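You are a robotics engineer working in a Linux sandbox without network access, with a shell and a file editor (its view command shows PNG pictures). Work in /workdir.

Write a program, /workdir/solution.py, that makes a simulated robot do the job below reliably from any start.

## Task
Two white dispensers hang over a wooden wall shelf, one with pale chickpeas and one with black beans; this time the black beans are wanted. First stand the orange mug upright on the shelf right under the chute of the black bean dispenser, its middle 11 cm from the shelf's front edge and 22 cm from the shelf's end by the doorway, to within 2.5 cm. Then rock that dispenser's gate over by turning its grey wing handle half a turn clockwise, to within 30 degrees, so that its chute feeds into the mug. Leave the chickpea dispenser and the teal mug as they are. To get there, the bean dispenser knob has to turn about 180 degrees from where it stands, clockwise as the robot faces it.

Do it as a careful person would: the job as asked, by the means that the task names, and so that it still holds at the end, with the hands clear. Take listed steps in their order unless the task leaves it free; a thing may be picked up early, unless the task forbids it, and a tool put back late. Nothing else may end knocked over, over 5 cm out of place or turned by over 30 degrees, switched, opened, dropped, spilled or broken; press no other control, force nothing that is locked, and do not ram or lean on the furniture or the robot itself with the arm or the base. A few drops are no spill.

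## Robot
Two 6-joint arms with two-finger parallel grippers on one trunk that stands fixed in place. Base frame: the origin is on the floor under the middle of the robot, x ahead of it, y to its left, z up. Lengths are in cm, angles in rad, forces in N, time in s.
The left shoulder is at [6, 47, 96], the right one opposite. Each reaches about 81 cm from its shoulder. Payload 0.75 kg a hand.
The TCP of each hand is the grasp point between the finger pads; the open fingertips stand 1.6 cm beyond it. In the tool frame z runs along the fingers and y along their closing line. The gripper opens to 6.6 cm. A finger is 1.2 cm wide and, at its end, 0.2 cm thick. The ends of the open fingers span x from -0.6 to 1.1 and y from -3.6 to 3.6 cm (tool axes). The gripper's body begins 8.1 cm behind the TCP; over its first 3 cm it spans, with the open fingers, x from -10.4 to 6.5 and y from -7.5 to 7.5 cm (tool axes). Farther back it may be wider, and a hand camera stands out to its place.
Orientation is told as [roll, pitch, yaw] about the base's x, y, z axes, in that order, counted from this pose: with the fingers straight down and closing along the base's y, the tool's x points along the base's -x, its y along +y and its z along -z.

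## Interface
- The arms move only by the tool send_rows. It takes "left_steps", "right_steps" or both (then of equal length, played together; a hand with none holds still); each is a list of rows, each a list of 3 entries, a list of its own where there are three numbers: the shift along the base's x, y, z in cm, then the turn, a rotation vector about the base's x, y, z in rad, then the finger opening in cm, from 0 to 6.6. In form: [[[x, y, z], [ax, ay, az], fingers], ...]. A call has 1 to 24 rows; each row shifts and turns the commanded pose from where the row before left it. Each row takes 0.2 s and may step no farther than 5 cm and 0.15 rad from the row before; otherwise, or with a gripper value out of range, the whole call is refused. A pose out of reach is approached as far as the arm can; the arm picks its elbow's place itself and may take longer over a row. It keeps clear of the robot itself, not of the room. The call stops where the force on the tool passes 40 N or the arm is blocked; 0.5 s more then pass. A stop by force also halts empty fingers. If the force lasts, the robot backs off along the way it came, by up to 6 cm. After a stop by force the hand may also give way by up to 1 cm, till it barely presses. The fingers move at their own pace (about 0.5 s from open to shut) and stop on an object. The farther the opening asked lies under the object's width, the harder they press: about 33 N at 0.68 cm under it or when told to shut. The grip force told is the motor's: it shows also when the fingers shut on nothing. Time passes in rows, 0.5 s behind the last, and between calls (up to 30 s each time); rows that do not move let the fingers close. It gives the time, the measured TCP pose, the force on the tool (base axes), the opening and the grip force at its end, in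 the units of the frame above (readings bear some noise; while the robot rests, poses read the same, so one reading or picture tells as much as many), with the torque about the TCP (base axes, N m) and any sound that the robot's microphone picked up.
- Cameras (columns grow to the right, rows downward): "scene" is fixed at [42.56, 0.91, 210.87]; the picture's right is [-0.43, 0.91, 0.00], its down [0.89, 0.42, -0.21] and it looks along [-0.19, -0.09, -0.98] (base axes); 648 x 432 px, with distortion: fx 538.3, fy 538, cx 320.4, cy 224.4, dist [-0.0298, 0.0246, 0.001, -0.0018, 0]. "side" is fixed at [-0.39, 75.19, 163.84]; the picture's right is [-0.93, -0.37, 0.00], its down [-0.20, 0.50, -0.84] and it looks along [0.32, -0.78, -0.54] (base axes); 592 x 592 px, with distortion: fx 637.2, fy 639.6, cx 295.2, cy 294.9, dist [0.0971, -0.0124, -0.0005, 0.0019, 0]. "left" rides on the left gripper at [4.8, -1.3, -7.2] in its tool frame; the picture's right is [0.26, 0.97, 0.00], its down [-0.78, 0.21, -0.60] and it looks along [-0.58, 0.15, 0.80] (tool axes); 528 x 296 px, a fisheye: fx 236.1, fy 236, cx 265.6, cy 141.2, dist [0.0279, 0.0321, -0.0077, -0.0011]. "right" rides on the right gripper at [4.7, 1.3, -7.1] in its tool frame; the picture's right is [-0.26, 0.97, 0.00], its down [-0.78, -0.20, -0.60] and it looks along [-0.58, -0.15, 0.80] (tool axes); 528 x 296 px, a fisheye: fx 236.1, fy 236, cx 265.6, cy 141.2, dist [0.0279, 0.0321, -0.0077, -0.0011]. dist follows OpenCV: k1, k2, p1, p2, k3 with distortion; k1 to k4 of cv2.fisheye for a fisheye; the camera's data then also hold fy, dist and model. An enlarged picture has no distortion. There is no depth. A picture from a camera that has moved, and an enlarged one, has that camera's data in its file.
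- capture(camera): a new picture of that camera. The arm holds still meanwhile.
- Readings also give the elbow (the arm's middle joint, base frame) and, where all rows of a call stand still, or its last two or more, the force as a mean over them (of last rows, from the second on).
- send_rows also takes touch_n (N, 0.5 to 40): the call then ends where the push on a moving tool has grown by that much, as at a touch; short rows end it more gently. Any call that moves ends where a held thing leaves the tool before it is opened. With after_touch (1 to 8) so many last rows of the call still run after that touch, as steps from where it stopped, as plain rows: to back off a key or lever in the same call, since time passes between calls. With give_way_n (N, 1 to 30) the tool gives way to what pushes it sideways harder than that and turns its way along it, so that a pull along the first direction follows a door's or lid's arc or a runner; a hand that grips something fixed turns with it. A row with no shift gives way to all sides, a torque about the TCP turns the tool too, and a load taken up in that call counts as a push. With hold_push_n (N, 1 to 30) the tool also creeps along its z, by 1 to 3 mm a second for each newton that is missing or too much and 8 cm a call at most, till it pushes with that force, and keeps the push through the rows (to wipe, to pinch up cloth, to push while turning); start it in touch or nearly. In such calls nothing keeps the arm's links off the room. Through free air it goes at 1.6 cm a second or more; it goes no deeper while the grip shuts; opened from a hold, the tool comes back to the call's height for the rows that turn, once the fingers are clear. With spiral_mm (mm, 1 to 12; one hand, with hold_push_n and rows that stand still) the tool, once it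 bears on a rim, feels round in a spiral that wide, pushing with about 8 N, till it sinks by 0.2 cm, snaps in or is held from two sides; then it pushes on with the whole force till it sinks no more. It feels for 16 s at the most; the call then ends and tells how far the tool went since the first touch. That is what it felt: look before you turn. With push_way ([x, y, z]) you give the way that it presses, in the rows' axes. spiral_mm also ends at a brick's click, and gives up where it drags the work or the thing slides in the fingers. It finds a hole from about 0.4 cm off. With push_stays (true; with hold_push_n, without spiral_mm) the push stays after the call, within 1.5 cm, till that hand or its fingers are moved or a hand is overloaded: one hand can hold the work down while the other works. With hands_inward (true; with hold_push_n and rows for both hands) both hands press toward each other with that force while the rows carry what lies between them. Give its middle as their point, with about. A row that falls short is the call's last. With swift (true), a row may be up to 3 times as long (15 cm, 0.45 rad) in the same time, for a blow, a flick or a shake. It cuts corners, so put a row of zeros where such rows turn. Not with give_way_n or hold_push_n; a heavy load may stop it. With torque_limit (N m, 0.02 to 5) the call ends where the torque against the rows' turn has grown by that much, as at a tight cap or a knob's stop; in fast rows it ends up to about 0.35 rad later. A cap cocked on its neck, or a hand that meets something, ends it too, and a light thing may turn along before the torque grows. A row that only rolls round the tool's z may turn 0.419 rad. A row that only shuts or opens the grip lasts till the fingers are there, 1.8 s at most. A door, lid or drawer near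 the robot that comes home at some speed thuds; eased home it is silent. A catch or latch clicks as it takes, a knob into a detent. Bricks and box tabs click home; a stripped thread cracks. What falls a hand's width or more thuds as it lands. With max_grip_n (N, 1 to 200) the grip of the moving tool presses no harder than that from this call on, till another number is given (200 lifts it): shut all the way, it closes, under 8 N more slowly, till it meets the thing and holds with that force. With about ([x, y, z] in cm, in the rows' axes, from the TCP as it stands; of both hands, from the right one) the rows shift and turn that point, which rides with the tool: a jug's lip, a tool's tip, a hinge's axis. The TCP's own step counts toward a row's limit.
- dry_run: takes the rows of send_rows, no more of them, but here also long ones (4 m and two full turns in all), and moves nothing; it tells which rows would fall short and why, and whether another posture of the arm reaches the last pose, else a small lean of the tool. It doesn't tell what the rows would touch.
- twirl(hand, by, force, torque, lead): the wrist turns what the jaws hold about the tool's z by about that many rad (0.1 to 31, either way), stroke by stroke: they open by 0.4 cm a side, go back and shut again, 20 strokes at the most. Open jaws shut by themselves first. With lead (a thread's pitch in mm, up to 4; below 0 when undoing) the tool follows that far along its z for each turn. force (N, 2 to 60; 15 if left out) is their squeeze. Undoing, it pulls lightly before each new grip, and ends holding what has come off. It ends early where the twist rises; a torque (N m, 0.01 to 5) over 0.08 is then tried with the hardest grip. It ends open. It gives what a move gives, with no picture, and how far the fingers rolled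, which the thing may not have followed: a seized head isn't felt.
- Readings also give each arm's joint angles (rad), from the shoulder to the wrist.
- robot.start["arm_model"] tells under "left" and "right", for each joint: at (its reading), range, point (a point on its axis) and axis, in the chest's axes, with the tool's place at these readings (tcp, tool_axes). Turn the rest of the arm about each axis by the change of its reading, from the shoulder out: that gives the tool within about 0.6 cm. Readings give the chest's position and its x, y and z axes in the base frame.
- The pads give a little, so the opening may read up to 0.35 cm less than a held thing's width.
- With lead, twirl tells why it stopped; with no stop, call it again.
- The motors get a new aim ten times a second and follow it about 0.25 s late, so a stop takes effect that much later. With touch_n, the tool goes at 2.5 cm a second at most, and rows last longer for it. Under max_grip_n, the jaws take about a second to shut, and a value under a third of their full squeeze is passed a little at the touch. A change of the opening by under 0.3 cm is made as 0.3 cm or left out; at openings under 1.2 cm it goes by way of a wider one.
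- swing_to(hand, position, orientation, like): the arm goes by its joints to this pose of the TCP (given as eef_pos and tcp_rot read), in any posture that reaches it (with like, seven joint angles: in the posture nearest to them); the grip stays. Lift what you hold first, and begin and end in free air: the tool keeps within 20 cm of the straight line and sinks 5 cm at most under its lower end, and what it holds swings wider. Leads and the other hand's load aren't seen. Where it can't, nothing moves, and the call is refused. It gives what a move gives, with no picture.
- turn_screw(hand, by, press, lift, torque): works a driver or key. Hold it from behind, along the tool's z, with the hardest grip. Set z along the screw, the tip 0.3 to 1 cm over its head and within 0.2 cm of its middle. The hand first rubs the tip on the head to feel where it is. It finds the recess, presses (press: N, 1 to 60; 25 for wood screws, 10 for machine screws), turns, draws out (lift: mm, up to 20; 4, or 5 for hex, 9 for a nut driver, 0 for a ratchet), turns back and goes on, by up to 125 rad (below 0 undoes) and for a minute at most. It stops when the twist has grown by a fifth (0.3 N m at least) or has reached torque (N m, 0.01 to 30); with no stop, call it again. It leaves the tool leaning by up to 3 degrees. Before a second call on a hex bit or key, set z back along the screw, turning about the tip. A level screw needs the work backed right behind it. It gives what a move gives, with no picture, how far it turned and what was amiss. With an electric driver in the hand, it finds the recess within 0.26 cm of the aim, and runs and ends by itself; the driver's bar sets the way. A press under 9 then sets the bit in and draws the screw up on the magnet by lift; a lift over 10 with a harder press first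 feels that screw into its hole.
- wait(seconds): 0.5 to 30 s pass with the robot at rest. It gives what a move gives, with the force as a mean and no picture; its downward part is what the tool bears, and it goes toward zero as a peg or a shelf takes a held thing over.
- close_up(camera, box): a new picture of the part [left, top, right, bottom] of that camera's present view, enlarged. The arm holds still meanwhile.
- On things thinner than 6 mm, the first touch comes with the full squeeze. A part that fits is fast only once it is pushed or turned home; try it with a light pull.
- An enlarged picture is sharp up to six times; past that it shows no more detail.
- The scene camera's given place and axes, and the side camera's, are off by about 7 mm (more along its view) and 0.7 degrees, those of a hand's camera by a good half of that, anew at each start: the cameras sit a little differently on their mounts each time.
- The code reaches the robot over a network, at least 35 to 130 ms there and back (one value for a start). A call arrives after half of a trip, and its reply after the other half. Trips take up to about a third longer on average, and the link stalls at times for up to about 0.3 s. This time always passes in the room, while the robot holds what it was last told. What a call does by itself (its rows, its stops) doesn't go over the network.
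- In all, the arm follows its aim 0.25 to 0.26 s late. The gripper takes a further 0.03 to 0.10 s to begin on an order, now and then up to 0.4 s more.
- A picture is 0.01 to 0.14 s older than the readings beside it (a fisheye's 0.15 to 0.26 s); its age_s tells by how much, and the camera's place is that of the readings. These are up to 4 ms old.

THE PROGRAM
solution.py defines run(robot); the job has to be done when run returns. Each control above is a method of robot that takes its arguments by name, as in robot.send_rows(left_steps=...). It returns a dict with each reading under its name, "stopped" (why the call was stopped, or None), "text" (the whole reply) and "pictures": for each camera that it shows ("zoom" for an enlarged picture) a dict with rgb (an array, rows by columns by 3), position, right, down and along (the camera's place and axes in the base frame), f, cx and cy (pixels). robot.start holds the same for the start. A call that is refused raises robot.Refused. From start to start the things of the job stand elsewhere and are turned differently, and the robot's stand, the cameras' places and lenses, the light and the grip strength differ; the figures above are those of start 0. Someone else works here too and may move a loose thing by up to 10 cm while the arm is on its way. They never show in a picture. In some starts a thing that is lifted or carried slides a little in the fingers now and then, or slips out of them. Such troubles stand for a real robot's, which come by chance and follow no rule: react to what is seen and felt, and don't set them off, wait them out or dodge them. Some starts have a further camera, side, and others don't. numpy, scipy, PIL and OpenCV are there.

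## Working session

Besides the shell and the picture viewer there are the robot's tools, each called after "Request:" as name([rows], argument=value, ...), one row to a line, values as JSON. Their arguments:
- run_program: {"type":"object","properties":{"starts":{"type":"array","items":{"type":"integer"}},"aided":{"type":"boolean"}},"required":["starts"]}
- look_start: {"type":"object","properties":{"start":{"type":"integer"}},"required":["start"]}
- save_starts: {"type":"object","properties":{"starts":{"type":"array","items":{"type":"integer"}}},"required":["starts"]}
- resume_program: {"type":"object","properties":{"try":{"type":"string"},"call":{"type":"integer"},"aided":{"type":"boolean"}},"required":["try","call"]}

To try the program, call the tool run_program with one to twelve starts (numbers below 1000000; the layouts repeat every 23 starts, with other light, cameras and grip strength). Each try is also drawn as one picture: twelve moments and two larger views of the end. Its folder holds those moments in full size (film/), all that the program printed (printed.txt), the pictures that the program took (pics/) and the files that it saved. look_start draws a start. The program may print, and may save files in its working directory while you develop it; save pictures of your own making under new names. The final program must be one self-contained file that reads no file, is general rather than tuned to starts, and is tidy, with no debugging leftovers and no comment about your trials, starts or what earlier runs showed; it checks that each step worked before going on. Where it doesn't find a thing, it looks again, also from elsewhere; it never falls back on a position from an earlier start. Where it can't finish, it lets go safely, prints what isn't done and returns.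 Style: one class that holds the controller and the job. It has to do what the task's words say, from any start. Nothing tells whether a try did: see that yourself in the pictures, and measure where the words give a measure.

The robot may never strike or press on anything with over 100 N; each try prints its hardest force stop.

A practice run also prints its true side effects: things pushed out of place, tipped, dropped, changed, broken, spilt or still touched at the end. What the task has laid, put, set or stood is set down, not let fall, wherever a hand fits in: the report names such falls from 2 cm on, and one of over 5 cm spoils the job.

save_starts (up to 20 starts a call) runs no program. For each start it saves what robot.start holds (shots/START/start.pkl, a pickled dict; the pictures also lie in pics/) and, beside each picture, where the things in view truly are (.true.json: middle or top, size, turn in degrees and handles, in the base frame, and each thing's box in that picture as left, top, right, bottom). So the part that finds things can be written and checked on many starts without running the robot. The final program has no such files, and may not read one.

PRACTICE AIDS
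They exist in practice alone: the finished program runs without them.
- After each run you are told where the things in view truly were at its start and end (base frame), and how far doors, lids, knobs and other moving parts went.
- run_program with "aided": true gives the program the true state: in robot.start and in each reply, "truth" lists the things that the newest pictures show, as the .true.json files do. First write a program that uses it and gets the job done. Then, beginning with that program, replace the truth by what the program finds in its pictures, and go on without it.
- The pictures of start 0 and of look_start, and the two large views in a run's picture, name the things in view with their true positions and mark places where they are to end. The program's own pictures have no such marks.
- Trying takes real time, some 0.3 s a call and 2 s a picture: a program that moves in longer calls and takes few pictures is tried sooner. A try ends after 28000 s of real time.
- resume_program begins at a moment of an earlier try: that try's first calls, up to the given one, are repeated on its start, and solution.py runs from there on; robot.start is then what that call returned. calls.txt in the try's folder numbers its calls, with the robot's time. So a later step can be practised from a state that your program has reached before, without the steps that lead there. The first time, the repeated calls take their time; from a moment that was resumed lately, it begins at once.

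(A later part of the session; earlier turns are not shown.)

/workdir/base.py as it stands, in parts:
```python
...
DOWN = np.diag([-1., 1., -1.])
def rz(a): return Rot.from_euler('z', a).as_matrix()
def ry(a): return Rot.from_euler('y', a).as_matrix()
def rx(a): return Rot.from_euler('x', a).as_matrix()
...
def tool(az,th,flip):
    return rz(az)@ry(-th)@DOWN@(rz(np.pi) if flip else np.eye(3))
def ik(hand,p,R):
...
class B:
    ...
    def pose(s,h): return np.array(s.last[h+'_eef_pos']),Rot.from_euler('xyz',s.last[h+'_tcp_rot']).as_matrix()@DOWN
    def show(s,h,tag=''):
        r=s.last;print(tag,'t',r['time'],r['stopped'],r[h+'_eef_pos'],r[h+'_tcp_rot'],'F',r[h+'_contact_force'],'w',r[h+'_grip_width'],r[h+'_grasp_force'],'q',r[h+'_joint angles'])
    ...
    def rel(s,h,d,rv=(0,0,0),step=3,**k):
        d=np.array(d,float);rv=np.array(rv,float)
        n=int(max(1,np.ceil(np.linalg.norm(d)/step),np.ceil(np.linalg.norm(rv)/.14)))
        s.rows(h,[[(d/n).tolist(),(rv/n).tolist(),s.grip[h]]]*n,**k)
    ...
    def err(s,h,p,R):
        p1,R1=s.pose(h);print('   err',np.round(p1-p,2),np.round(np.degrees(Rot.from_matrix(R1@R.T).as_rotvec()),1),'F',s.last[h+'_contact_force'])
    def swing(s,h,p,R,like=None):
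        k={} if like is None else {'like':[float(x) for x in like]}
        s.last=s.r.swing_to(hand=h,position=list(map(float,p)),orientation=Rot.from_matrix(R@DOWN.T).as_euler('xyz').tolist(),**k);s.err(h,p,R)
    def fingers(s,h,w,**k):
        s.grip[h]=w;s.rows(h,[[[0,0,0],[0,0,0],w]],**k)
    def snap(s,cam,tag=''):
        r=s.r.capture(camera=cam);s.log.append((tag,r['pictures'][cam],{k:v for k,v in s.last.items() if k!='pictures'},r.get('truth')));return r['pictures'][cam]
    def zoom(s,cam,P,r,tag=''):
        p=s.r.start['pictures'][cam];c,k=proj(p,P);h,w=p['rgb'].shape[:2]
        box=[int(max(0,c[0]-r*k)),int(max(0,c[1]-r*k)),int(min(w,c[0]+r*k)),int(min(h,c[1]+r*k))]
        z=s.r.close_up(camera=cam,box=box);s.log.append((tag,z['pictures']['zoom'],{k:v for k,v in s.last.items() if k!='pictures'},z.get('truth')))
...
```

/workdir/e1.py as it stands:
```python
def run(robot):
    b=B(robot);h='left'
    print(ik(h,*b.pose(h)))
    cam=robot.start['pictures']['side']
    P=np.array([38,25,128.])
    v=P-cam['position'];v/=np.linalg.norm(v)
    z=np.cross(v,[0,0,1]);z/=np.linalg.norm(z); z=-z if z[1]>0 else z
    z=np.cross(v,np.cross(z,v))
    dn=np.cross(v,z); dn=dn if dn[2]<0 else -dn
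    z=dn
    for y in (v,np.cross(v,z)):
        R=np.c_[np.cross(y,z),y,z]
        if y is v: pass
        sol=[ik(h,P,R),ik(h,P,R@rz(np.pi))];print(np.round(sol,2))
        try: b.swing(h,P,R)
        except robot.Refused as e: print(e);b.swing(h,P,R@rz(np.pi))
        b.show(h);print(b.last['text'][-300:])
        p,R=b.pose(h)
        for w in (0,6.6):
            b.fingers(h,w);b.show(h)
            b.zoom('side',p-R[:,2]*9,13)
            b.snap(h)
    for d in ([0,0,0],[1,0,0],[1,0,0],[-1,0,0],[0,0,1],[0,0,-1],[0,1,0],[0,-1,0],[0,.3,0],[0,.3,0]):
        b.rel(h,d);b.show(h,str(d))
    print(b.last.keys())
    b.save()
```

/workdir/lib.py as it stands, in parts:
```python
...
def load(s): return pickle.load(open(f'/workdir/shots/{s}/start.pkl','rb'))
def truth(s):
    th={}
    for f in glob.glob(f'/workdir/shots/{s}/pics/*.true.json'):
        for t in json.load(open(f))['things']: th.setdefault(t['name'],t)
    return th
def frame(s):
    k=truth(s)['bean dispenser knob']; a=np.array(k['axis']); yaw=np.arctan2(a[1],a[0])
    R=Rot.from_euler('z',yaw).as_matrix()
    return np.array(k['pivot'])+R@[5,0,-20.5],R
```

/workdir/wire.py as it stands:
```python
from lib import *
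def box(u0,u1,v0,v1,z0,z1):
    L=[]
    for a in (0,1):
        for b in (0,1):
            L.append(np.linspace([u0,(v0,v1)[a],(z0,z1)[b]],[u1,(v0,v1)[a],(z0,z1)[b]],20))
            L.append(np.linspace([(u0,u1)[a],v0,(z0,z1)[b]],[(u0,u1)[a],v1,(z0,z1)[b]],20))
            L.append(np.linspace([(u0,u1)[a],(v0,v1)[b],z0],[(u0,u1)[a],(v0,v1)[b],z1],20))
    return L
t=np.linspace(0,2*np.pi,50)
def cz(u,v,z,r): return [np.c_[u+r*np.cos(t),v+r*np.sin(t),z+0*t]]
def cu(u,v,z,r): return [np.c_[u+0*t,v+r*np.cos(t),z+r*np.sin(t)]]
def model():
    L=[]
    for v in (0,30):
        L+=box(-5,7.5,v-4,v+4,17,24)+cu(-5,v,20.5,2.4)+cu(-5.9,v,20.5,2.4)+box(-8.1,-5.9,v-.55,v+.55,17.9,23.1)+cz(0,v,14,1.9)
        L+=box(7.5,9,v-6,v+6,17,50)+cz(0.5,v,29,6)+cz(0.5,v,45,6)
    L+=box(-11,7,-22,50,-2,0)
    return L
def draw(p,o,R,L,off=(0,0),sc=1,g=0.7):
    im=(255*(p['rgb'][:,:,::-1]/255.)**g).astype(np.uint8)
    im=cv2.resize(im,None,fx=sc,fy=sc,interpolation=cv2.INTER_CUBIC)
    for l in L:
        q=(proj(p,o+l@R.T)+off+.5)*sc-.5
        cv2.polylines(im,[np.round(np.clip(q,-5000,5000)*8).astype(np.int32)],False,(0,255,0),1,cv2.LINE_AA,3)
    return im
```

```bash
cd /workdir; sed -i 's/P=np.array(\[38,25,128.\])/P=np.array([26,30,116.])/; s/print(np.round(sol,2))/print(np.round(sol,2).tolist())/' e1.py; cat base.py e1.py > solution.py
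```

```text
(no output)
```

Request:
run_program(starts=[15], aided=true)

```text
start 15: the program crashed; ended at 0 s after 2 calls; force stops 0; side effects: none; picture: runs/006_start15/film.png
truly, at the start (base frame, cm): orange beaker middle [63.3, -2.6, 100.3], turned 45.0 degrees; bean dispenser knob middle [55.3, -5.8, 116.5], turned to 0.0 degrees (shut 0.0, open 360.0)
truly, at the end (base frame, cm): orange beaker middle [63.3, -2.6, 100.3], turned 45.0 degrees; bean dispenser knob middle [55.3, -5.8, 116.5], turned to 0.0 degrees (shut 0.0, open 360.0)
truly, parts that move: bean dispenser knob turns from 0 (shut) to 360 (open) degrees: 0 at the start, 0 to 0 on the way, 0 at the end
[array([ 8.39054783e-04, -3.36674410e-01,  0.00000000e+00,  1.58434458e+00,
       -2.12274862e-03,  1.90091947e+00, -1.84902923e-03]), array([ 8.39054783e-04, -3.36674410e-01,  0.00000000e+00,  1.58434458e+00,
        3.13946990e+00, -1.90091947e+00,  3.13974362e+00])]
[[[0.75, 0.11, 0.0, 1.24, -0.09, 2.46, -1.71], [0.75, 0.11, 0.0, 1.24, 3.05, -2.46, 1.43]], [[0.75, 0.11, 0.0, 1.24, -0.09, 2.46, 1.43], [0.75, 0.11, 0.0, 1.24, 3.05, -2.46, -1.71]]]
it found no way there; nothing moved
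Traceback (most recent call last):
  File "solution.py", line 70, in run
    try: b.swing(h,P,R)
         ~~~~~~~^^^^^^^
  File "solution.py", line 46, in swing
    s.last=s.r.swing_to(hand=h,position=list(map(float,p)),orientation=Rot.from_matrix(R@DOWN.T).as_euler('xyz').tolist(),**k);s.err(h,p,R)
           ~~~~~~~~~~~~^^^^^^^^^^^^^^^^^^^^^^^^^^^^^^^^^^^^^^^^^^^^^^^^^^^^^^^^^^^^^^^^^^^^^^^^^^^^^^^^^^^^^^^^^^^^^^^^^^^^^^^
Refused: it found no way there; nothing moved

During handling of the above exception, another exception occurred:

Traceback (most recent call last):
  File "solution.py", line 71, in run
    except robot.Refused as e: print(e);b.swing(h,P,R@rz(np.pi))
                                        ~~~~~~~^^^^^^^^^^^^^^^^^
  File "solution.py", line 46, in swing
    s.last=s.r.swing_to(hand=h,position=list(map(float,p)),orientation=Rot.from_matrix(R@DOWN.T).as_euler('xyz').tolist(),**k);s.err(h,p,R)
           ~~~~~~~~~~~~^^^^^^^^^^^^^^^^^^^^^^^^^^^^^^^^^^^^^^^^^^^^^^^^^^^^^^^^^^^^^^^^^^^^^^^^^^^^^^^^^^^^^^^^^^^^^^^^^^^^^^^
Refused: it found no way there; nothing moved
```

```bash
cd /workdir; sed -i 's/P=np.array(\[26,30,116.\])/P=np.array([46,44,126.])/; s/z=-z if z\[1\]>0 else z/z=-z if z[1]<0 else z/; s/^    z=dn$//' e1.py; cat base.py e1.py > solution.py
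```

```text
(no output)
```

Request:
run_program(starts=[15], aided=true)

```text
start 15: the program ran to its end; ended at 20 s after 24 calls; force stops 0; side effects: none; picture: runs/007_start15/film.png
truly, at the start (base frame, cm): orange beaker middle [63.3, -2.6, 100.3], turned 45.0 degrees; bean dispenser knob middle [55.3, -5.8, 116.5], turned to 0.0 degrees (shut 0.0, open 360.0)
truly, at the end (base frame, cm): orange beaker middle [63.3, -2.6, 100.3], turned 45.0 degrees; dispenser shelf top [68.2, 1.1, 96.0], turned 45.0 degrees; bean dispenser knob middle [55.3, -5.8, 116.5], turned to 0.0 degrees (shut 0.0, open 360.0); chickpea dispenser knob middle [76.5, 15.4, 116.5], turned to 0.0 degrees (shut 0.0, open 360.0)
truly, parts that move: bean dispenser knob turns from 0 (shut) to 360 (open) degrees: 0 at the start, 0 to 0 on the way, 0 at the end; chickpea dispenser knob turns from 0 (shut) to 360 (open) degrees: 0 at the start, 0 to 0 on the way, 0 at the end
-0.04, -0.16, 0.0]
right_grip_width: 6.59
right_grasp_force: 0.0
right_joint angles: [-0.349, -0.335, 0.0, 1.585, -0.003, 1.902, -0.347]
right_elbow: [2.0, -45.58, 126.3]
chest position: [-0.01, 0.02, 96.0]
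chest axes: [[1.0, 0.0, 0.0], [0.0, 1.0, 0.0], [0.0, 0.0, 1.0]]
 t 9.4 None [46.09, 43.99, 125.44] [1.565, 0.546, -0.501] F [-8.2, 7.0, -5.1] w 0.0 26.0 q [0.592, 0.03, 0.0, 1.55, -1.566, 1.667, -0.538]
 t 12.0 None [46.09, 43.99, 125.45] [1.565, 0.546, -0.501] F [-1.6, 1.9, -0.7] w 6.59 0.0 q [0.592, 0.03, 0.0, 1.55, -1.566, 1.667, -0.539]
[0, 0, 0] t 12.9 None [46.09, 43.98, 125.45] [1.565, 0.546, -0.501] F [-0.1, 0.7, -1.0] w 6.59 0.0 q [0.592, 0.03, 0.0, 1.55, -1.566, 1.667, -0.539]
[1, 0, 0] t 13.6 None [46.87, 44.01, 125.42] [1.565, 0.544, -0.501] F [-13.3, 5.9, -5.4] w 6.59 0.1 q [0.579, 0.051, 0.0, 1.525, -1.566, 1.655, -0.539]
[1, 0, 0] t 14.4 None [47.97, 43.95, 125.38] [1.564, 0.544, -0.501] F [-13.4, 5.6, -5.8] w 6.59 0.0 q [0.565, 0.084, 0.0, 1.485, -1.566, 1.639, -0.548]
[-1, 0, 0] t 15.2 None [47.83, 43.64, 124.88] [1.565, 0.56, -0.501] F [12.4, -6.0, 5.3] w 6.59 0.1 q [0.574, 0.084, 0.0, 1.501, -1.566, 1.648, -0.545]
[0, 0, 1] t 15.9 None [47.81, 43.66, 125.42] [1.564, 0.569, -0.503] F [-0.6, 3.0, -7.2] w 6.59 0.1 q [0.574, 0.084, 0.0, 1.484, -1.566, 1.648, -0.574]
[0, 0, -1] t 16.7 None [47.8, 43.62, 124.85] [1.566, 0.564, -0.501] F [13.1, -5.3, 4.7] w 6.59 0.0 q [0.574, 0.084, 0.0, 1.503, -1.566, 1.648, -0.548]
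[0, 1, 0] t 17.5 None [47.9, 44.19, 124.65] [1.568, 0.571, -0.499] F [12.5, -8.9, 4.2] w 6.59 0.0 q [0.562, 0.077, 0.0, 1.518, -1.566, 1.635, -0.546]
[0, -1, 0] t 18.2 None [47.64, 43.84, 124.91] [1.565, 0.562, -0.501] F [-5.1, 4.8, -6.6] w 6.59 0.1 q [0.572, 0.075, 0.0, 1.511, -1.566, 1.646, -0.546]
[0, 0.3, 0] t 19.0 None [47.63, 43.83, 124.94] [1.565, 0.562, -0.501] F [2.4, -2.7, -0.1] w 6.59 0.1 q [0.572, 0.075, 0.0, 1.511, -1.566, 1.646, -0.546]
[0, 0.3, 0] t 19.8 None [47.74, 44.01, 124.86] [1.565, 0.564, -0.499] F [11.0, -8.5, 4.2] w 6.59 0.1 q [0.567, 0.075, 0.0, 1.513, -1.566, 1.641, -0.546]
dict_keys(['stopped', 'text', 'time', 'left_eef_pos', 'left_tcp_rot', 'left_contact_force', 'left_torque', 'left_grip_width', 'left_grasp_force', 'left_joint angles', 'left_elbow', 'right_eef_pos', 'right_tcp_rot', 'right_contact_force', 'right_torque', 'right_grip_width', 'right_grasp_force', 'right_joint angles', 'right_elbow', "left joints allow a turn about the tool's z of", 'chest position', 'chest axes', 'truth', 'pictures'])
```

```bash
cd /workdir; head -c 2500 runs/007_start15/printed.txt; python3 -c "
import pickle,numpy as np,cv2
from lib import *
L=pickle.load(open('runs/007_start15/log.pkl','rb'))
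print(L[0][2]['text'])
Z=[l[1]['rgb'][:,:,::-1] for l in L[0::2]]
im=np.vstack([np.hstack(Z[:2]),np.hstack(Z[2:])])
H=np.vstack([l[1]['rgb'][:,:,::-1] for l in L[1::2]])
im=np.hstack([im,H])
im=(255*(im/255.)**0.6).astype(np.uint8)
cv2.imwrite('v/a.png',im)"
```

```text
[array([ 8.39054783e-04, -3.36674410e-01,  0.00000000e+00,  1.58434458e+00,
       -2.12274862e-03,  1.90091947e+00, -1.84902923e-03]), array([ 8.39054783e-04, -3.36674410e-01,  0.00000000e+00,  1.58434458e+00,
        3.13946990e+00, -1.90091947e+00,  3.13974362e+00])]
[[[0.59, 0.02, 0.0, 1.54, -1.57, 1.66, -2.1], [0.59, 0.02, 0.0, 1.54, 1.57, -1.66, 1.04]], [[0.59, 0.02, 0.0, 1.54, -1.57, 1.66, 1.04], [0.59, 0.02, 0.0, 1.54, 1.57, -1.66, -2.1]]]
   err [-0.09  0.13 -0.65] [-0.5  0.9  0.2] F [-11.0, 7.7, -6.0]
 t 2.5 None [45.91, 44.13, 125.35] [-1.541, 1.033, 2.67] F [-11.0, 7.7, -6.0] w 6.59 0.0 q [0.592, 0.023, 0.0, 1.555, -1.555, 1.665, -2.1]
, 1.7, -1.7]
right_torque: [-0.04, -0.23, -0.03]
right_grip_width: 6.59
right_grasp_force: 0.0
right_joint angles: [-0.349, -0.335, 0.0, 1.585, -0.003, 1.901, -0.347]
right_elbow: [2.0, -45.58, 126.3]
chest position: [-0.01, 0.02, 96.0]
chest axes: [[1.0, 0.0, 0.0], [0.0, 1.0, 0.0], [0.0, 0.0, 1.0]]
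 t 3.7 None [46.07, 44.02, 125.4] [-1.562, 1.03, 2.653] F [-8.4, 7.4, -4.4] w 0.0 24.8 q [0.592, 0.028, 0.0, 1.553, -1.566, 1.665, -2.101]
 t 5.8 None [46.07, 44.01, 125.41] [-1.562, 1.031, 2.653] F [-2.3, 0.8, -1.1] w 6.59 0.1 q [0.592, 0.028, 0.0, 1.553, -1.566, 1.665, -2.101]
[[[0.59, 0.02, 0.0, 1.54, -1.57, 1.66, -0.53], [0.59, 0.02, 0.0, 1.54, 1.57, -1.66, 2.61]], [[0.59, 0.02, 0.0, 1.54, -1.57, 1.66, 2.61], [0.59, 0.02, 0.0, 1.54, 1.57, -1.66, -0.53]]]
   err [ 0.08  0.   -0.58] [0.4 1.3 0.2] F [-6.9, 5.8, -3.9]
 t 7.8 None [46.08, 44.0, 125.42] [1.565, 0.55, -0.5] F [-6.9, 5.8, -3.9] w 6.59 0.1 q [0.592, 0.03, 0.0, 1.552, -1.566, 1.665, -0.539]
.3, 0.8, -0.8]
right_torque: [-0.04, -0.16, 0.0]
right_grip_width: 6.59
right_grasp_force: 0.0
right_joint angles: [-0.349, -0.335, 0.0, 1.585, -0.003, 1.902, -0.347]
right_elbow: [2.0, -45.58, 126.3]
chest position: [-0.01, 0.02, 96.0]
chest axes: [[1.0, 0.0, 0.0], [0.0, 1.0, 0.0], [0.0, 0.0, 1.0]]
 t 9.4 None [46.09, 43.99, 125.44] [1.565, 0.546, -0.501] F [-8.2, 7.0, -5.1] w 0.0 26.0 q [0.592, 0.03, 0.0, 1.55, -1.566, 1.667, -0.538]
 t 12.0 None [46.09, 43.99, 125.45] [1.565, 0.546, -0.501] F [-1.6, 1.9, -0.7] w 6.59 0.0 q [0.592, 0.03, 0.0, 1.55, -1.566, 1.667, -0.539]
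[0, 0, 0] t 12.9 None [46.09, 43.98, 125.45] [1.565, 0.546, -0.501] F [-0.1, 0.7, -1.0] w 6.59 0.0 q [0.592, 0.03, 0.0, 1.55, -1.566, 1.667, -0.539]
[1, 0, 0] t 13.6 None [46.87, 44.01, 125.42] [1.565, 0.544, -0.501] F [-13.3, 5.9, -5.4] w 6.59 0.1 q [0.579, 0.051, 0.0, 1.525, -1.566, 1.655, -0.539]
[1time: 3.7
left_eef_pos: [46.07, 44.02, 125.4]
left_tcp_rot: [-1.562, 1.03, 2.653]
left_contact_force: [-8.4, 7.4, -4.4]
left_mean force: [-9.53, 7.57, -5.27]
left_torque: [-0.17, 0.15, -0.29]
left_grip_width: 0.0
left_grasp_force: 24.8
left_joint angles: [0.592, 0.028, 0.0, 1.553, -1.566, 1.665, -2.101]
left_elbow: [11.7, 43.19, 125.82]
right_eef_pos: [28.57, -55.27, 115.82]
right_tcp_rot: [0.0, 0.009, -0.004]
right_contact_force: [-0.7, 1.0, -0.7]
right_mean force: [-0.3, 1.03, -1.0]
right_torque: [-0.04, -0.2, 0.0]
right_grip_width: 6.59
right_grasp_force: 0.0
right_joint angles: [-0.349, -0.335, 0.0, 1.585, -0.003, 1.901, -0.347]
right_elbow: [2.0, -45.58, 126.3]
left joints allow a turn about the tool's z of: [0.873, -5.061]
chest position: [-0.01, 0.02, 96.0]
chest axes: [[1.0, 0.0, 0.0], [0.0, 1.0, 0.0], [0.0, 0.0, 1.0]]
```

View /workdir/v/a.png

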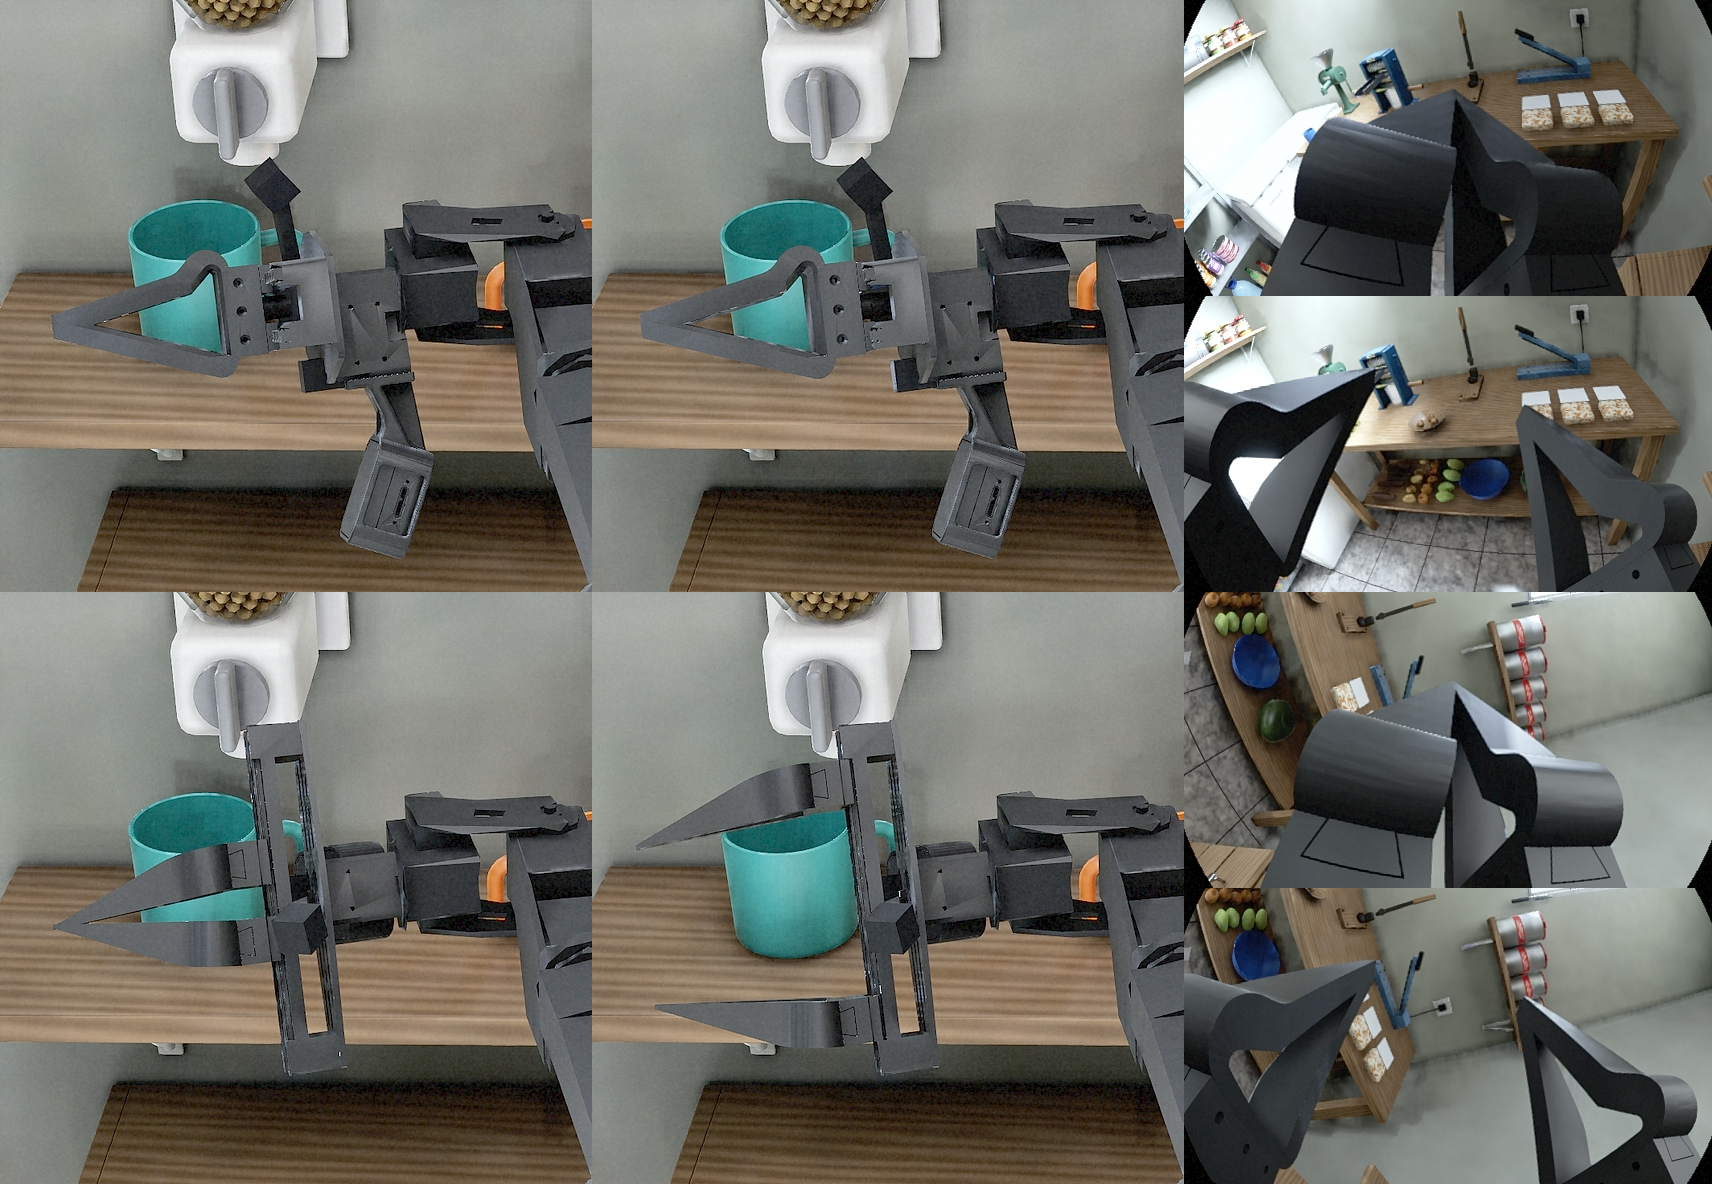

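```bash
cd /workdir; python3 -c "
from lib import *
for s in range(23):
    st=load(s);o,R=frame(s);t=truth(s)
    f=lambda n:np.round((np.array(t[n]['centre'])-o)@R,1)[:2].tolist() if n in t else None
    print(s,np.round(o,1)[:2].tolist(),round(np.degrees(np.arctan2(R[1,0],R[0,0]))),f('orange beaker'),f('teal beaker'),st['left_eef_pos'][:2],st['right_eef_pos'][:2])
"
cat >> base.py <<'E'
def fk(hand,q):
    sg=1 if hand=='right' else -1
    A=rz(sg*q[0]);fo=q[1]+q[3]-np.pi/2
    W=np.array([6,-47*sg,96.])+A@(ry(q[1]+.1964)@[0,0,30.594]+ry(fo)@[30,0,0])
    R=A@ry(fo)@rx(sg*q[4])@ry(q[5])@rx(sg*q[6])@ry(-np.pi/2)@DOWN
    return W+20*R[:,2],R
LO=np.array([-3.05,-1.81,-1,.035,-3.05,-1.83,-3.05]);HI=np.array([3.05,1.22,1,3.1,3.05,2.19,3.05])
class C(B):
    def __init__(s,robot):
        B.__init__(s,robot);s.cmd={h:s.pose(h) for h in s.grip};s.jl=[]
        th={t['name']:t for t in robot.start['truth']};s.th=th
        k=th['bean dispenser knob'];s.yaw=np.arctan2(k['axis'][1],k['axis'][0]);s.F=rz(s.yaw);s.o=np.array(k['pivot'])+s.F@[5,0,-20.5]
    def W(s,*p): return s.o+s.F@np.array(p,float)
    def T(s,az,th,flip): return tool(s.yaw+np.radians(az),np.radians(th),flip)
    def q(s,h): return np.array(s.last[h+'_joint angles'])
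    def near(s,h,p,R,q=None):
        q=s.q(h) if q is None else q
        return min(ik(h,p,R),key=lambda x:abs(x-q).sum())
    def jump(s,h,p,R):
        sol=[x for x in ik(h,p,R) if (x>LO).all() and (x<HI).all()]
        like=min(sol,key=lambda x:abs(x-s.q(h)).sum())
        s.swing(h,p,R,like);s.cmd[h]=(p,R);s.note(h)
    def note(s,h):
        qc=s.near(h,*s.cmd[h]);s.jl.append((h,qc,s.q(h),s.last[h+'_contact_force']))
    def to(s,h,p,R,step=2,**k):
        p0,R0=s.cmd[h];s.rel(h,p-p0,Rot.from_matrix(R@R0.T).as_rotvec(),step,**k);s.cmd[h]=(p,R);s.note(h)
    def go(s,h,p,R,n=3,step=2,keep=True):
        for i in range(n):
            p1,R1=s.pose(h);p0,R0=s.cmd[h]
            s.to(h,p0+p-p1,R@R1.T@R0,step)
            if np.linalg.norm(s.pose(h)[0]-p)<.12:break
        print('  n',i+1,end='');s.err(h,p,R)
    def mug(s,tag=''):
        r=s.r.capture(camera='scene');t=[t for t in r['truth'] if t['name']=='orange beaker'][0]
        c=(np.array(t['centre'])-s.o)@s.F;print('MUG',tag,np.round(c,2),t['yaw'],t['tilt'],t['foot_top_z']);return c,t['yaw']-np.degrees(s.yaw)
    def save(s): pickle.dump(s.log,open('log.pkl','wb'));pickle.dump(s.jl,open('jl.pkl','wb'))
def dirv(a): return np.array([np.cos(np.radians(a)),np.sin(np.radians(a)),0])
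E
cat > e2.py <<'E'
def run(robot):
    b=C(robot);h='left'
    c,yaw=b.mug()
    b.jump(h,b.W(-22,14,24),b.T(-20,80,1));b.snap(h,'look');b.show(h)
    az=-15
    R=b.T(az,45,1);g=np.array([c[0],c[1],8.3])+4.2*dirv(az-90)
    b.go(h,b.W(*(g-4*dirv(az)+[0,0,5])),R);b.snap(h,'pre')
    b.fingers(h,3.5)
    b.go(h,b.W(*(g+[0,0,3])),R);b.snap(h,'pre2')
    b.go(h,b.W(*g),R,step=1);b.snap(h,'at');b.zoom('side',b.W(c[0],c[1],8),10,'at')
    b.fingers(h,0);b.show(h,'closed');b.mug('closed');b.snap(h,'closed')
    b.go(h,b.W(*(g+[0,0,2])),R,step=1);b.mug('lift');b.show(h);b.snap(h,'lift');b.zoom('side',b.W(c[0],c[1],8),10,'lift')
    az=25;R=b.T(az,45,1);g=np.array([-5,15,8.3])+4.2*dirv(az-90)
    b.go(h,b.W(*(g+[0,0,2])),R,step=1);b.mug('carried')
    b.go(h,b.W(*g),R,step=1);b.mug('down')
    b.fingers(h,3.5);b.go(h,b.W(*(g+[0,0,4])),R,n=1);c,yaw=b.mug('released')
    b.go(h,b.W(-20,22,14),b.T(-20,55,1),n=1)
    az=yaw-180;R=b.T(az,50,1);g=np.array([c[0],c[1],5.6])+7.6*dirv(yaw)
    b.go(h,b.W(*g)-5*R[:,2],R);b.snap(h,'hpre')
    b.go(h,b.W(*g),R,step=1);b.snap(h,'hat');b.zoom('side',b.W(c[0],c[1],8),10,'hat')
    b.fingers(h,0);b.show(h,'closed');b.mug('closed');b.snap(h,'closed')
    b.go(h,b.W(*(g+[0,0,2.5])),R,step=1);b.mug('lift');b.show(h);b.snap(h,'lift');b.zoom('side',b.W(c[0],c[1],8),10,'lift')
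    b.last=robot.wait(seconds=3);b.mug('wait')
    b.go(h,b.W(*g),R,step=1);b.mug('down')
    b.fingers(h,3.5);b.go(h,b.W(*g)-5*R[:,2],R,n=1);c,yaw=b.mug('released')
    b.save()
E
cat base.py e2.py > solution.py
cat > vlog.py <<'E'
import sys
from wire import *
d=sys.argv[1];L=pickle.load(open(d+'/log.pkl','rb'));cols=int(sys.argv[2]) if len(sys.argv)>2 else 3
H=[];Z=[]
for tag,p,r,t in L:
    im=(255*(p['rgb'][:,:,::-1]/255.)**.75).astype(np.uint8)
    cv2.putText(im,tag,(5,20),0,.7,(0,255,255),2)
    (H if im.shape[0]==296 else Z).append(im)
W=528*cols
rows=[]
for i in range(0,len(H),cols):
    r=H[i:i+cols];r+=[H[0]*0]*(cols-len(r));rows.append(np.hstack(r))
n=cols+1;w=W//n
for i in range(0,len(Z),n):
    r=[cv2.resize(z,(w,w*z.shape[0]//z.shape[1]),interpolation=cv2.INTER_AREA) for z in Z[i:i+n]]
    hh=max(x.shape[0] for x in r);c=np.zeros((hh,W,3),np.uint8)
    for j,x in enumerate(r): c[:x.shape[0],j*w:j*w+w]=x
    rows.append(c)
cv2.imwrite('v/a.png',np.vstack(rows))
E
```

```text
0 [49.4, -15.0] 0 [-7.8, 12.8] [0.2, 38.4] [30.04, 46.97] [30.05, -47.04]
1 [54.4, -10.0] 0 [-5.7, 16.5] [0.2, 32.8] [30.04, 46.97] [30.05, -46.96]
2 [49.4, 5.0] 0 [-2.9, 20.9] [0.2, 41.2] [30.04, 46.99] [30.03, -46.99]
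3 [54.4, -10.0] 0 [-2.0, 8.9] [4.0, 28.3] [30.01, 47.03] [30.01, -46.99]
4 [54.4, -5.0] 0 [-5.8, 19.2] [0.2, 39.1] [30.05, 47.01] [30.07, -46.97]
5 [49.4, 5.0] 0 [-1.4, 19.0] [0.2, 36.3] [30.02, 47.02] [30.06, -47.03]
6 [54.4, 0.0] 0 [-1.4, 20.3] [0.2, 39.7] [30.05, 46.97] [30.05, -47.03]
7 [54.4, -15.0] 0 [0.6, 17.0] [0.2, 34.7] [30.05, 47.01] [30.05, -47.05]
8 [49.4, -15.0] 0 [-7.4, 18.2] [0.2, 36.4] [29.98, 46.98] [30.08, -47.02]
9 [49.4, -5.0] 0 [-7.1, 17.3] [0.2, 42.1] [30.03, 47.01] [30.04, -46.98]
10 [54.4, -5.0] 0 [3.5, 8.3] [-2.9, 28.3] [30.04, 46.98] [30.07, -46.95]
11 [59.6, -10.1] -45 [-8.0, 4.6] None [30.04, 47.04] [28.61, -55.19]
12 [59.6, -59.6] -45 [2.8, 9.8] None [30.04, 47.02] [30.06, -47.02]
13 [54.4, -10.0] 0 [-5.3, 18.3] [0.2, 40.6] [30.03, 46.98] [30.07, -46.97]
14 [49.4, -5.0] 0 [0.7, 20.1] [0.2, 37.6] [30.01, 46.97] [30.08, -46.96]
15 [59.6, -10.1] -45 [-2.7, 7.9] None [30.03, 47.02] [28.58, -55.27]
16 [59.4, -10.0] 0 [-8.2, -3.0] None [30.05, 46.98] [30.09, -46.98]
17 [54.4, -10.0] 0 [-4.8, 13.6] [0.2, 35.1] [30.03, 46.98] [30.05, -46.97]
18 [49.4, -15.0] 0 [3.1, 19.4] [0.2, 38.8] [30.01, 47.02] [30.06, -47.04]
19 [54.4, -10.0] 0 [-1.9, 15.1] [0.2, 35.5] [30.02, 46.97] [30.09, -47.09]
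20 [54.4, -10.0] 0 [-3.0, 18.0] [0.2, 35.3] [30.01, 47.02] [30.04, -46.98]
21 [54.4, -10.0] 0 [-2.7, 17.5] [0.2, 44.0] [30.02, 47.0] [30.01, -47.01]
22 [54.4, -5.0] 0 [-5.7, 16.2] [0.2, 40.6] [30.0, 46.96] [30.06, -47.0]
```

Request:
run_program(starts=[1], aided=true)

```text
start 1: the program crashed; ended at 18 s after 25 calls; force stops 0; side effects: bean scoop cup is still touched; picture: runs/008_start1/film.png
truly, at the start (base frame, cm): orange beaker middle [48.7, 6.5, 100.3], turned 90.0 degrees; dispenser shelf top [52.4, 4.0, 96.0], turned 90.0 degrees; bean dispenser knob middle [48.2, -10.0, 116.5], turned to 0.0 degrees (shut 0.0, open 360.0); chickpea dispenser knob middle [48.2, 20.0, 116.5], turned to 0.0 degrees (shut 0.0, open 360.0); teal beaker middle [54.6, 22.8, 100.3], turned -70.0 degrees; open bag of peanuts middle [36.0, 80.6, 85.7], turned 0.0 degrees; open bag of peanuts middle [23.0, 80.6, 85.7], turned 0.0 degrees
truly, at the end (base frame, cm): orange beaker middle [50.1, 0.0, 101.7], turned 104.0 degrees; bean dispenser knob middle [48.2, -10.0, 116.5], turned to 0.0 degrees (shut 0.0, open 360.0); chickpea dispenser knob middle [48.2, 20.0, 116.5], turned to 0.0 degrees (shut 0.0, open 360.0); teal beaker middle [54.6, 22.8, 100.3], turned -70.0 degrees; top left odds drawer middle [40.7, 18.5, 65.6], slid to 0.0 (shut 0.0, open 18.8); top right odds drawer middle [40.7, -14.5, 65.6], slid to 0.0 (shut 0.0, open 18.8)
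truly, parts that move: bean dispenser knob turns from 0 (shut) to 360 (open) degrees: 0 at the start, 0 to 0 on the way, 0 at the end; chickpea dispenser knob turns from 0 (shut) to 360 (open) degrees: 0 at the start, 0 to 0 on the way, 0 at the end; top left odds drawer slides from 0 (shut) to 188 (open) mm: 0 at the start, 0 to 0 on the way, 0 at the end; top right odds drawer slides from 0 (shut) to 188 (open) mm: 0 at the start, 0 to 0 on the way, 0 at the end
MUG  [-5.7 16.5  4.3] 90.0 0 [96.0, 104.5]
   err [ 0.12  0.1  -0.31] [-0.1  0.9  0.6] F [-0.4, -1.1, 4.6]
 t 2.5 None [32.52, 4.1, 119.69] [0.035, 1.382, 2.838] F [-0.4, -1.1, 4.6] w 6.59 0.1 q [1.354, 0.045, 0.0, 1.6, -1.396, 1.011, -1.593]
  n 3   err [ 0.22  0.13 -0.01] [ 0.3 -0.1  0.2] F [-9.0, 16.2, -7.4]
  n 1   err [-0.1   0.01 -0.02] [ 0.1 -0.1  0.2] F [-1.4, 0.5, 3.2]
  n 3   err [ 0.04 -0.07 -0.2 ] [-0.2  0.1  0.1] F [10.7, -17.2, 10.4]
closed t 13.0 None [47.65, 2.44, 104.2] [0.002, 0.782, 2.882] F [-1.8, 4.2, -0.5] w 0.38 32.9 q [0.97, 0.499, 0.0, 1.108, -0.588, 0.974, -2.238]
MUG closed [-6.7  9.8  4.5] 81.0 6 [95.4, 105.5]
  n 3   err [ 0.04 -0.07 -0.07] [-0.1 -0.  -0.2] F [-2.1, 2.6, -0.4]
MUG lift [-6.6  9.9  6.3] 81.0 5 [97.6, 107.0]
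 t 15.9 None [47.65, 2.37, 106.23] [0.003, 0.786, 2.878] F [-2.1, 2.6, -0.4] w 0.35 32.7 q [0.97, 0.499, 0.0, 1.044, -0.565, 1.025, -2.283]
Traceback (most recent call last):
  File "solution.py", line 106, in run
    b.go(h,b.W(*(g+[0,0,2])),R,step=1);b.mug('carried')
    ~~~~^^^^^^^^^^^^^^^^^^^^^^^^^^^^^^
  File "solution.py", line 85, in go
    s.to(h,p0+p-p1,R@R1.T@R0,step)
    ~~~~^^^^^^^^^^^^^^^^^^^^^^^^^^
  File "solution.py", line 81, in to
    p0,R0=s.cmd[h];s.rel(h,p-p0,Rot.from_matrix(R@R0.T).as_rotvec(),step,**k);s.cmd[h]=(p,R);s.note(h)
                                                                                             ~~~~~~^^^
  File "solution.py", line 79, in note
    qc=s.near(h,*s.cmd[h]);s.jl.append((h,qc,s.q(h),s.last[h+'_contact_force']))
  File "solution.py", line 73, in near
    return min(ik(h,p,R),key=lambda x:abs(x-q).sum())
ValueError: min() iterable argument is empty
```

```bash
cd /workdir; cat > vpics.py <<'E'
import sys,glob,cv2,numpy as np,os
d=sys.argv[1];pat=sys.argv[2].split(',');cols=int(sys.argv[3]) if len(sys.argv)>3 else 3
fs=[f for f in sorted(glob.glob(d+'/pics/*.png')) if any(p in os.path.basename(f) for p in pat) and not os.path.basename(f).startswith('000')]
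if len(sys.argv)>4: a,b=map(int,sys.argv[4].split(':'));fs=fs[a:b]
ims=[]
for f in fs:
    im=cv2.imread(f);im=(255*(im/255.)**.75).astype(np.uint8);sc=min(528/im.shape[1],(296 if im.shape[0]==296 else 360)/im.shape[0])
    im=cv2.resize(im,None,fx=sc,fy=sc,interpolation=cv2.INTER_AREA);cv2.putText(im,os.path.basename(f)[:-4],(5,20),0,.6,(0,255,255),2);ims.append(im)
rows=[]
for i in range(0,len(ims),cols):
    r=ims[i:i+cols];c=np.zeros((max(x.shape[0] for x in r),528*cols,3),np.uint8)
    for j,x in enumerate(r): c[:x.shape[0],j*528:j*528+x.shape[1]]=x
    rows.append(c)
cv2.imwrite('v/a.png',np.vstack(rows))
E
python3 vpics.py runs/008_start1 left,zoom
```

```text
(no output)
```

View /workdir/v/a.png

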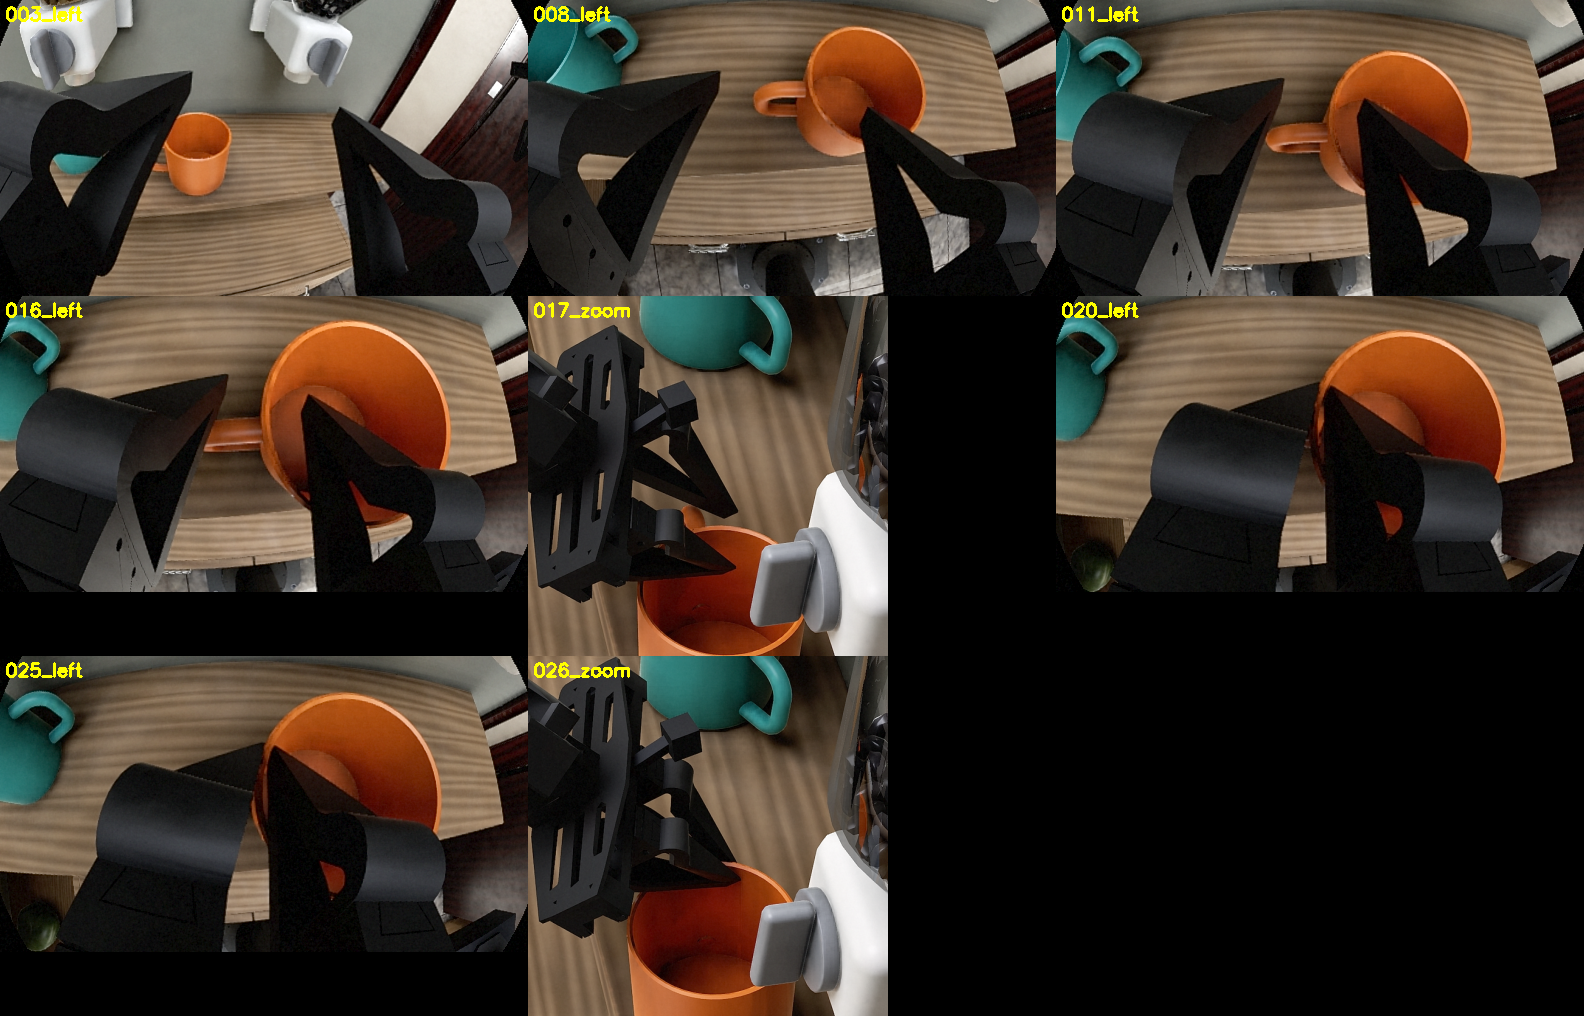

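```bash
cd /workdir; cat > e2.py <<'E'
def run(robot):
    b=C(robot)
    try: job(b)
    finally: b.save()
def job(b):
    h='left';robot=b.r
    c,yaw=b.mug()
    b.jump(h,b.W(-22,14,24),b.T(-20,80,1));b.snap(h,'look');b.show(h)
    az=-30
    R=b.T(az,45,1);g=np.array([c[0],c[1],8.3])+4.2*dirv(az-90)
    b.go(h,b.W(*(g-4*dirv(az)+[0,0,5])),R);b.snap(h,'pre')
    b.fingers(h,3.5)
    c,yaw=b.mug();g=np.array([c[0],c[1],8.3])+4.2*dirv(az-90)
    b.go(h,b.W(*(g+[0,0,3])),R)
    b.go(h,b.W(*g),R,step=1);b.snap(h,'at')
    b.fingers(h,0);b.show(h,'closed');b.mug('closed')
    b.go(h,b.W(*(g+[0,0,2])),R,step=1);b.mug('lift');b.show(h);b.snap(h,'lift');b.zoom('side',b.W(c[0],c[1],8),10,'lift')
    az=0;R=b.T(az,45,1);g=np.array([-5,14,8.3])+4.2*dirv(az-90)
    b.go(h,b.W(*(g+[0,0,2])),R,step=1);b.mug('carried')
    b.go(h,b.W(*g),R,step=1);b.mug('down')
    b.fingers(h,3.5);b.go(h,b.W(*(g+[0,0,4])),R,n=1);c,yaw=b.mug('released')
    for da,th,fl,z,r in [(-180,50,1,5.6,7.6),(-135,55,1,5.3,7.7),(-90,55,1,4.9,7.7)]:
        az=yaw+da;R=b.T(az,th,fl);g=np.array([c[0],c[1],z])+r*dirv(yaw)
        b.go(h,b.W(-18,g[1],12),R,n=1);b.fingers(h,2.8)
        b.go(h,b.W(*g)-5*R[:,2],R);b.snap(h,'hpre')
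        b.go(h,b.W(*g),R,step=1);b.snap(h,'hat');b.mug('hat')
        b.fingers(h,0);b.show(h,'closed');b.mug('closed')
        b.go(h,b.W(*(g+[0,0,2.5])),R,step=1);b.mug('lift');b.show(h);b.snap(h,'lift');b.zoom('side',b.W(c[0],c[1],8),10,'lift')
        b.last=robot.wait(seconds=3);b.mug('wait')
        b.go(h,b.W(*g),R,step=1);b.mug('down')
        b.fingers(h,2.8);b.go(h,b.W(*g)-5*R[:,2],R,n=1);c,yaw=b.mug('released')
        b.go(h,b.W(-18,g[1],12),R,n=1)
E
cat base.py e2.py > solution.py
```

```text
(no output)
```

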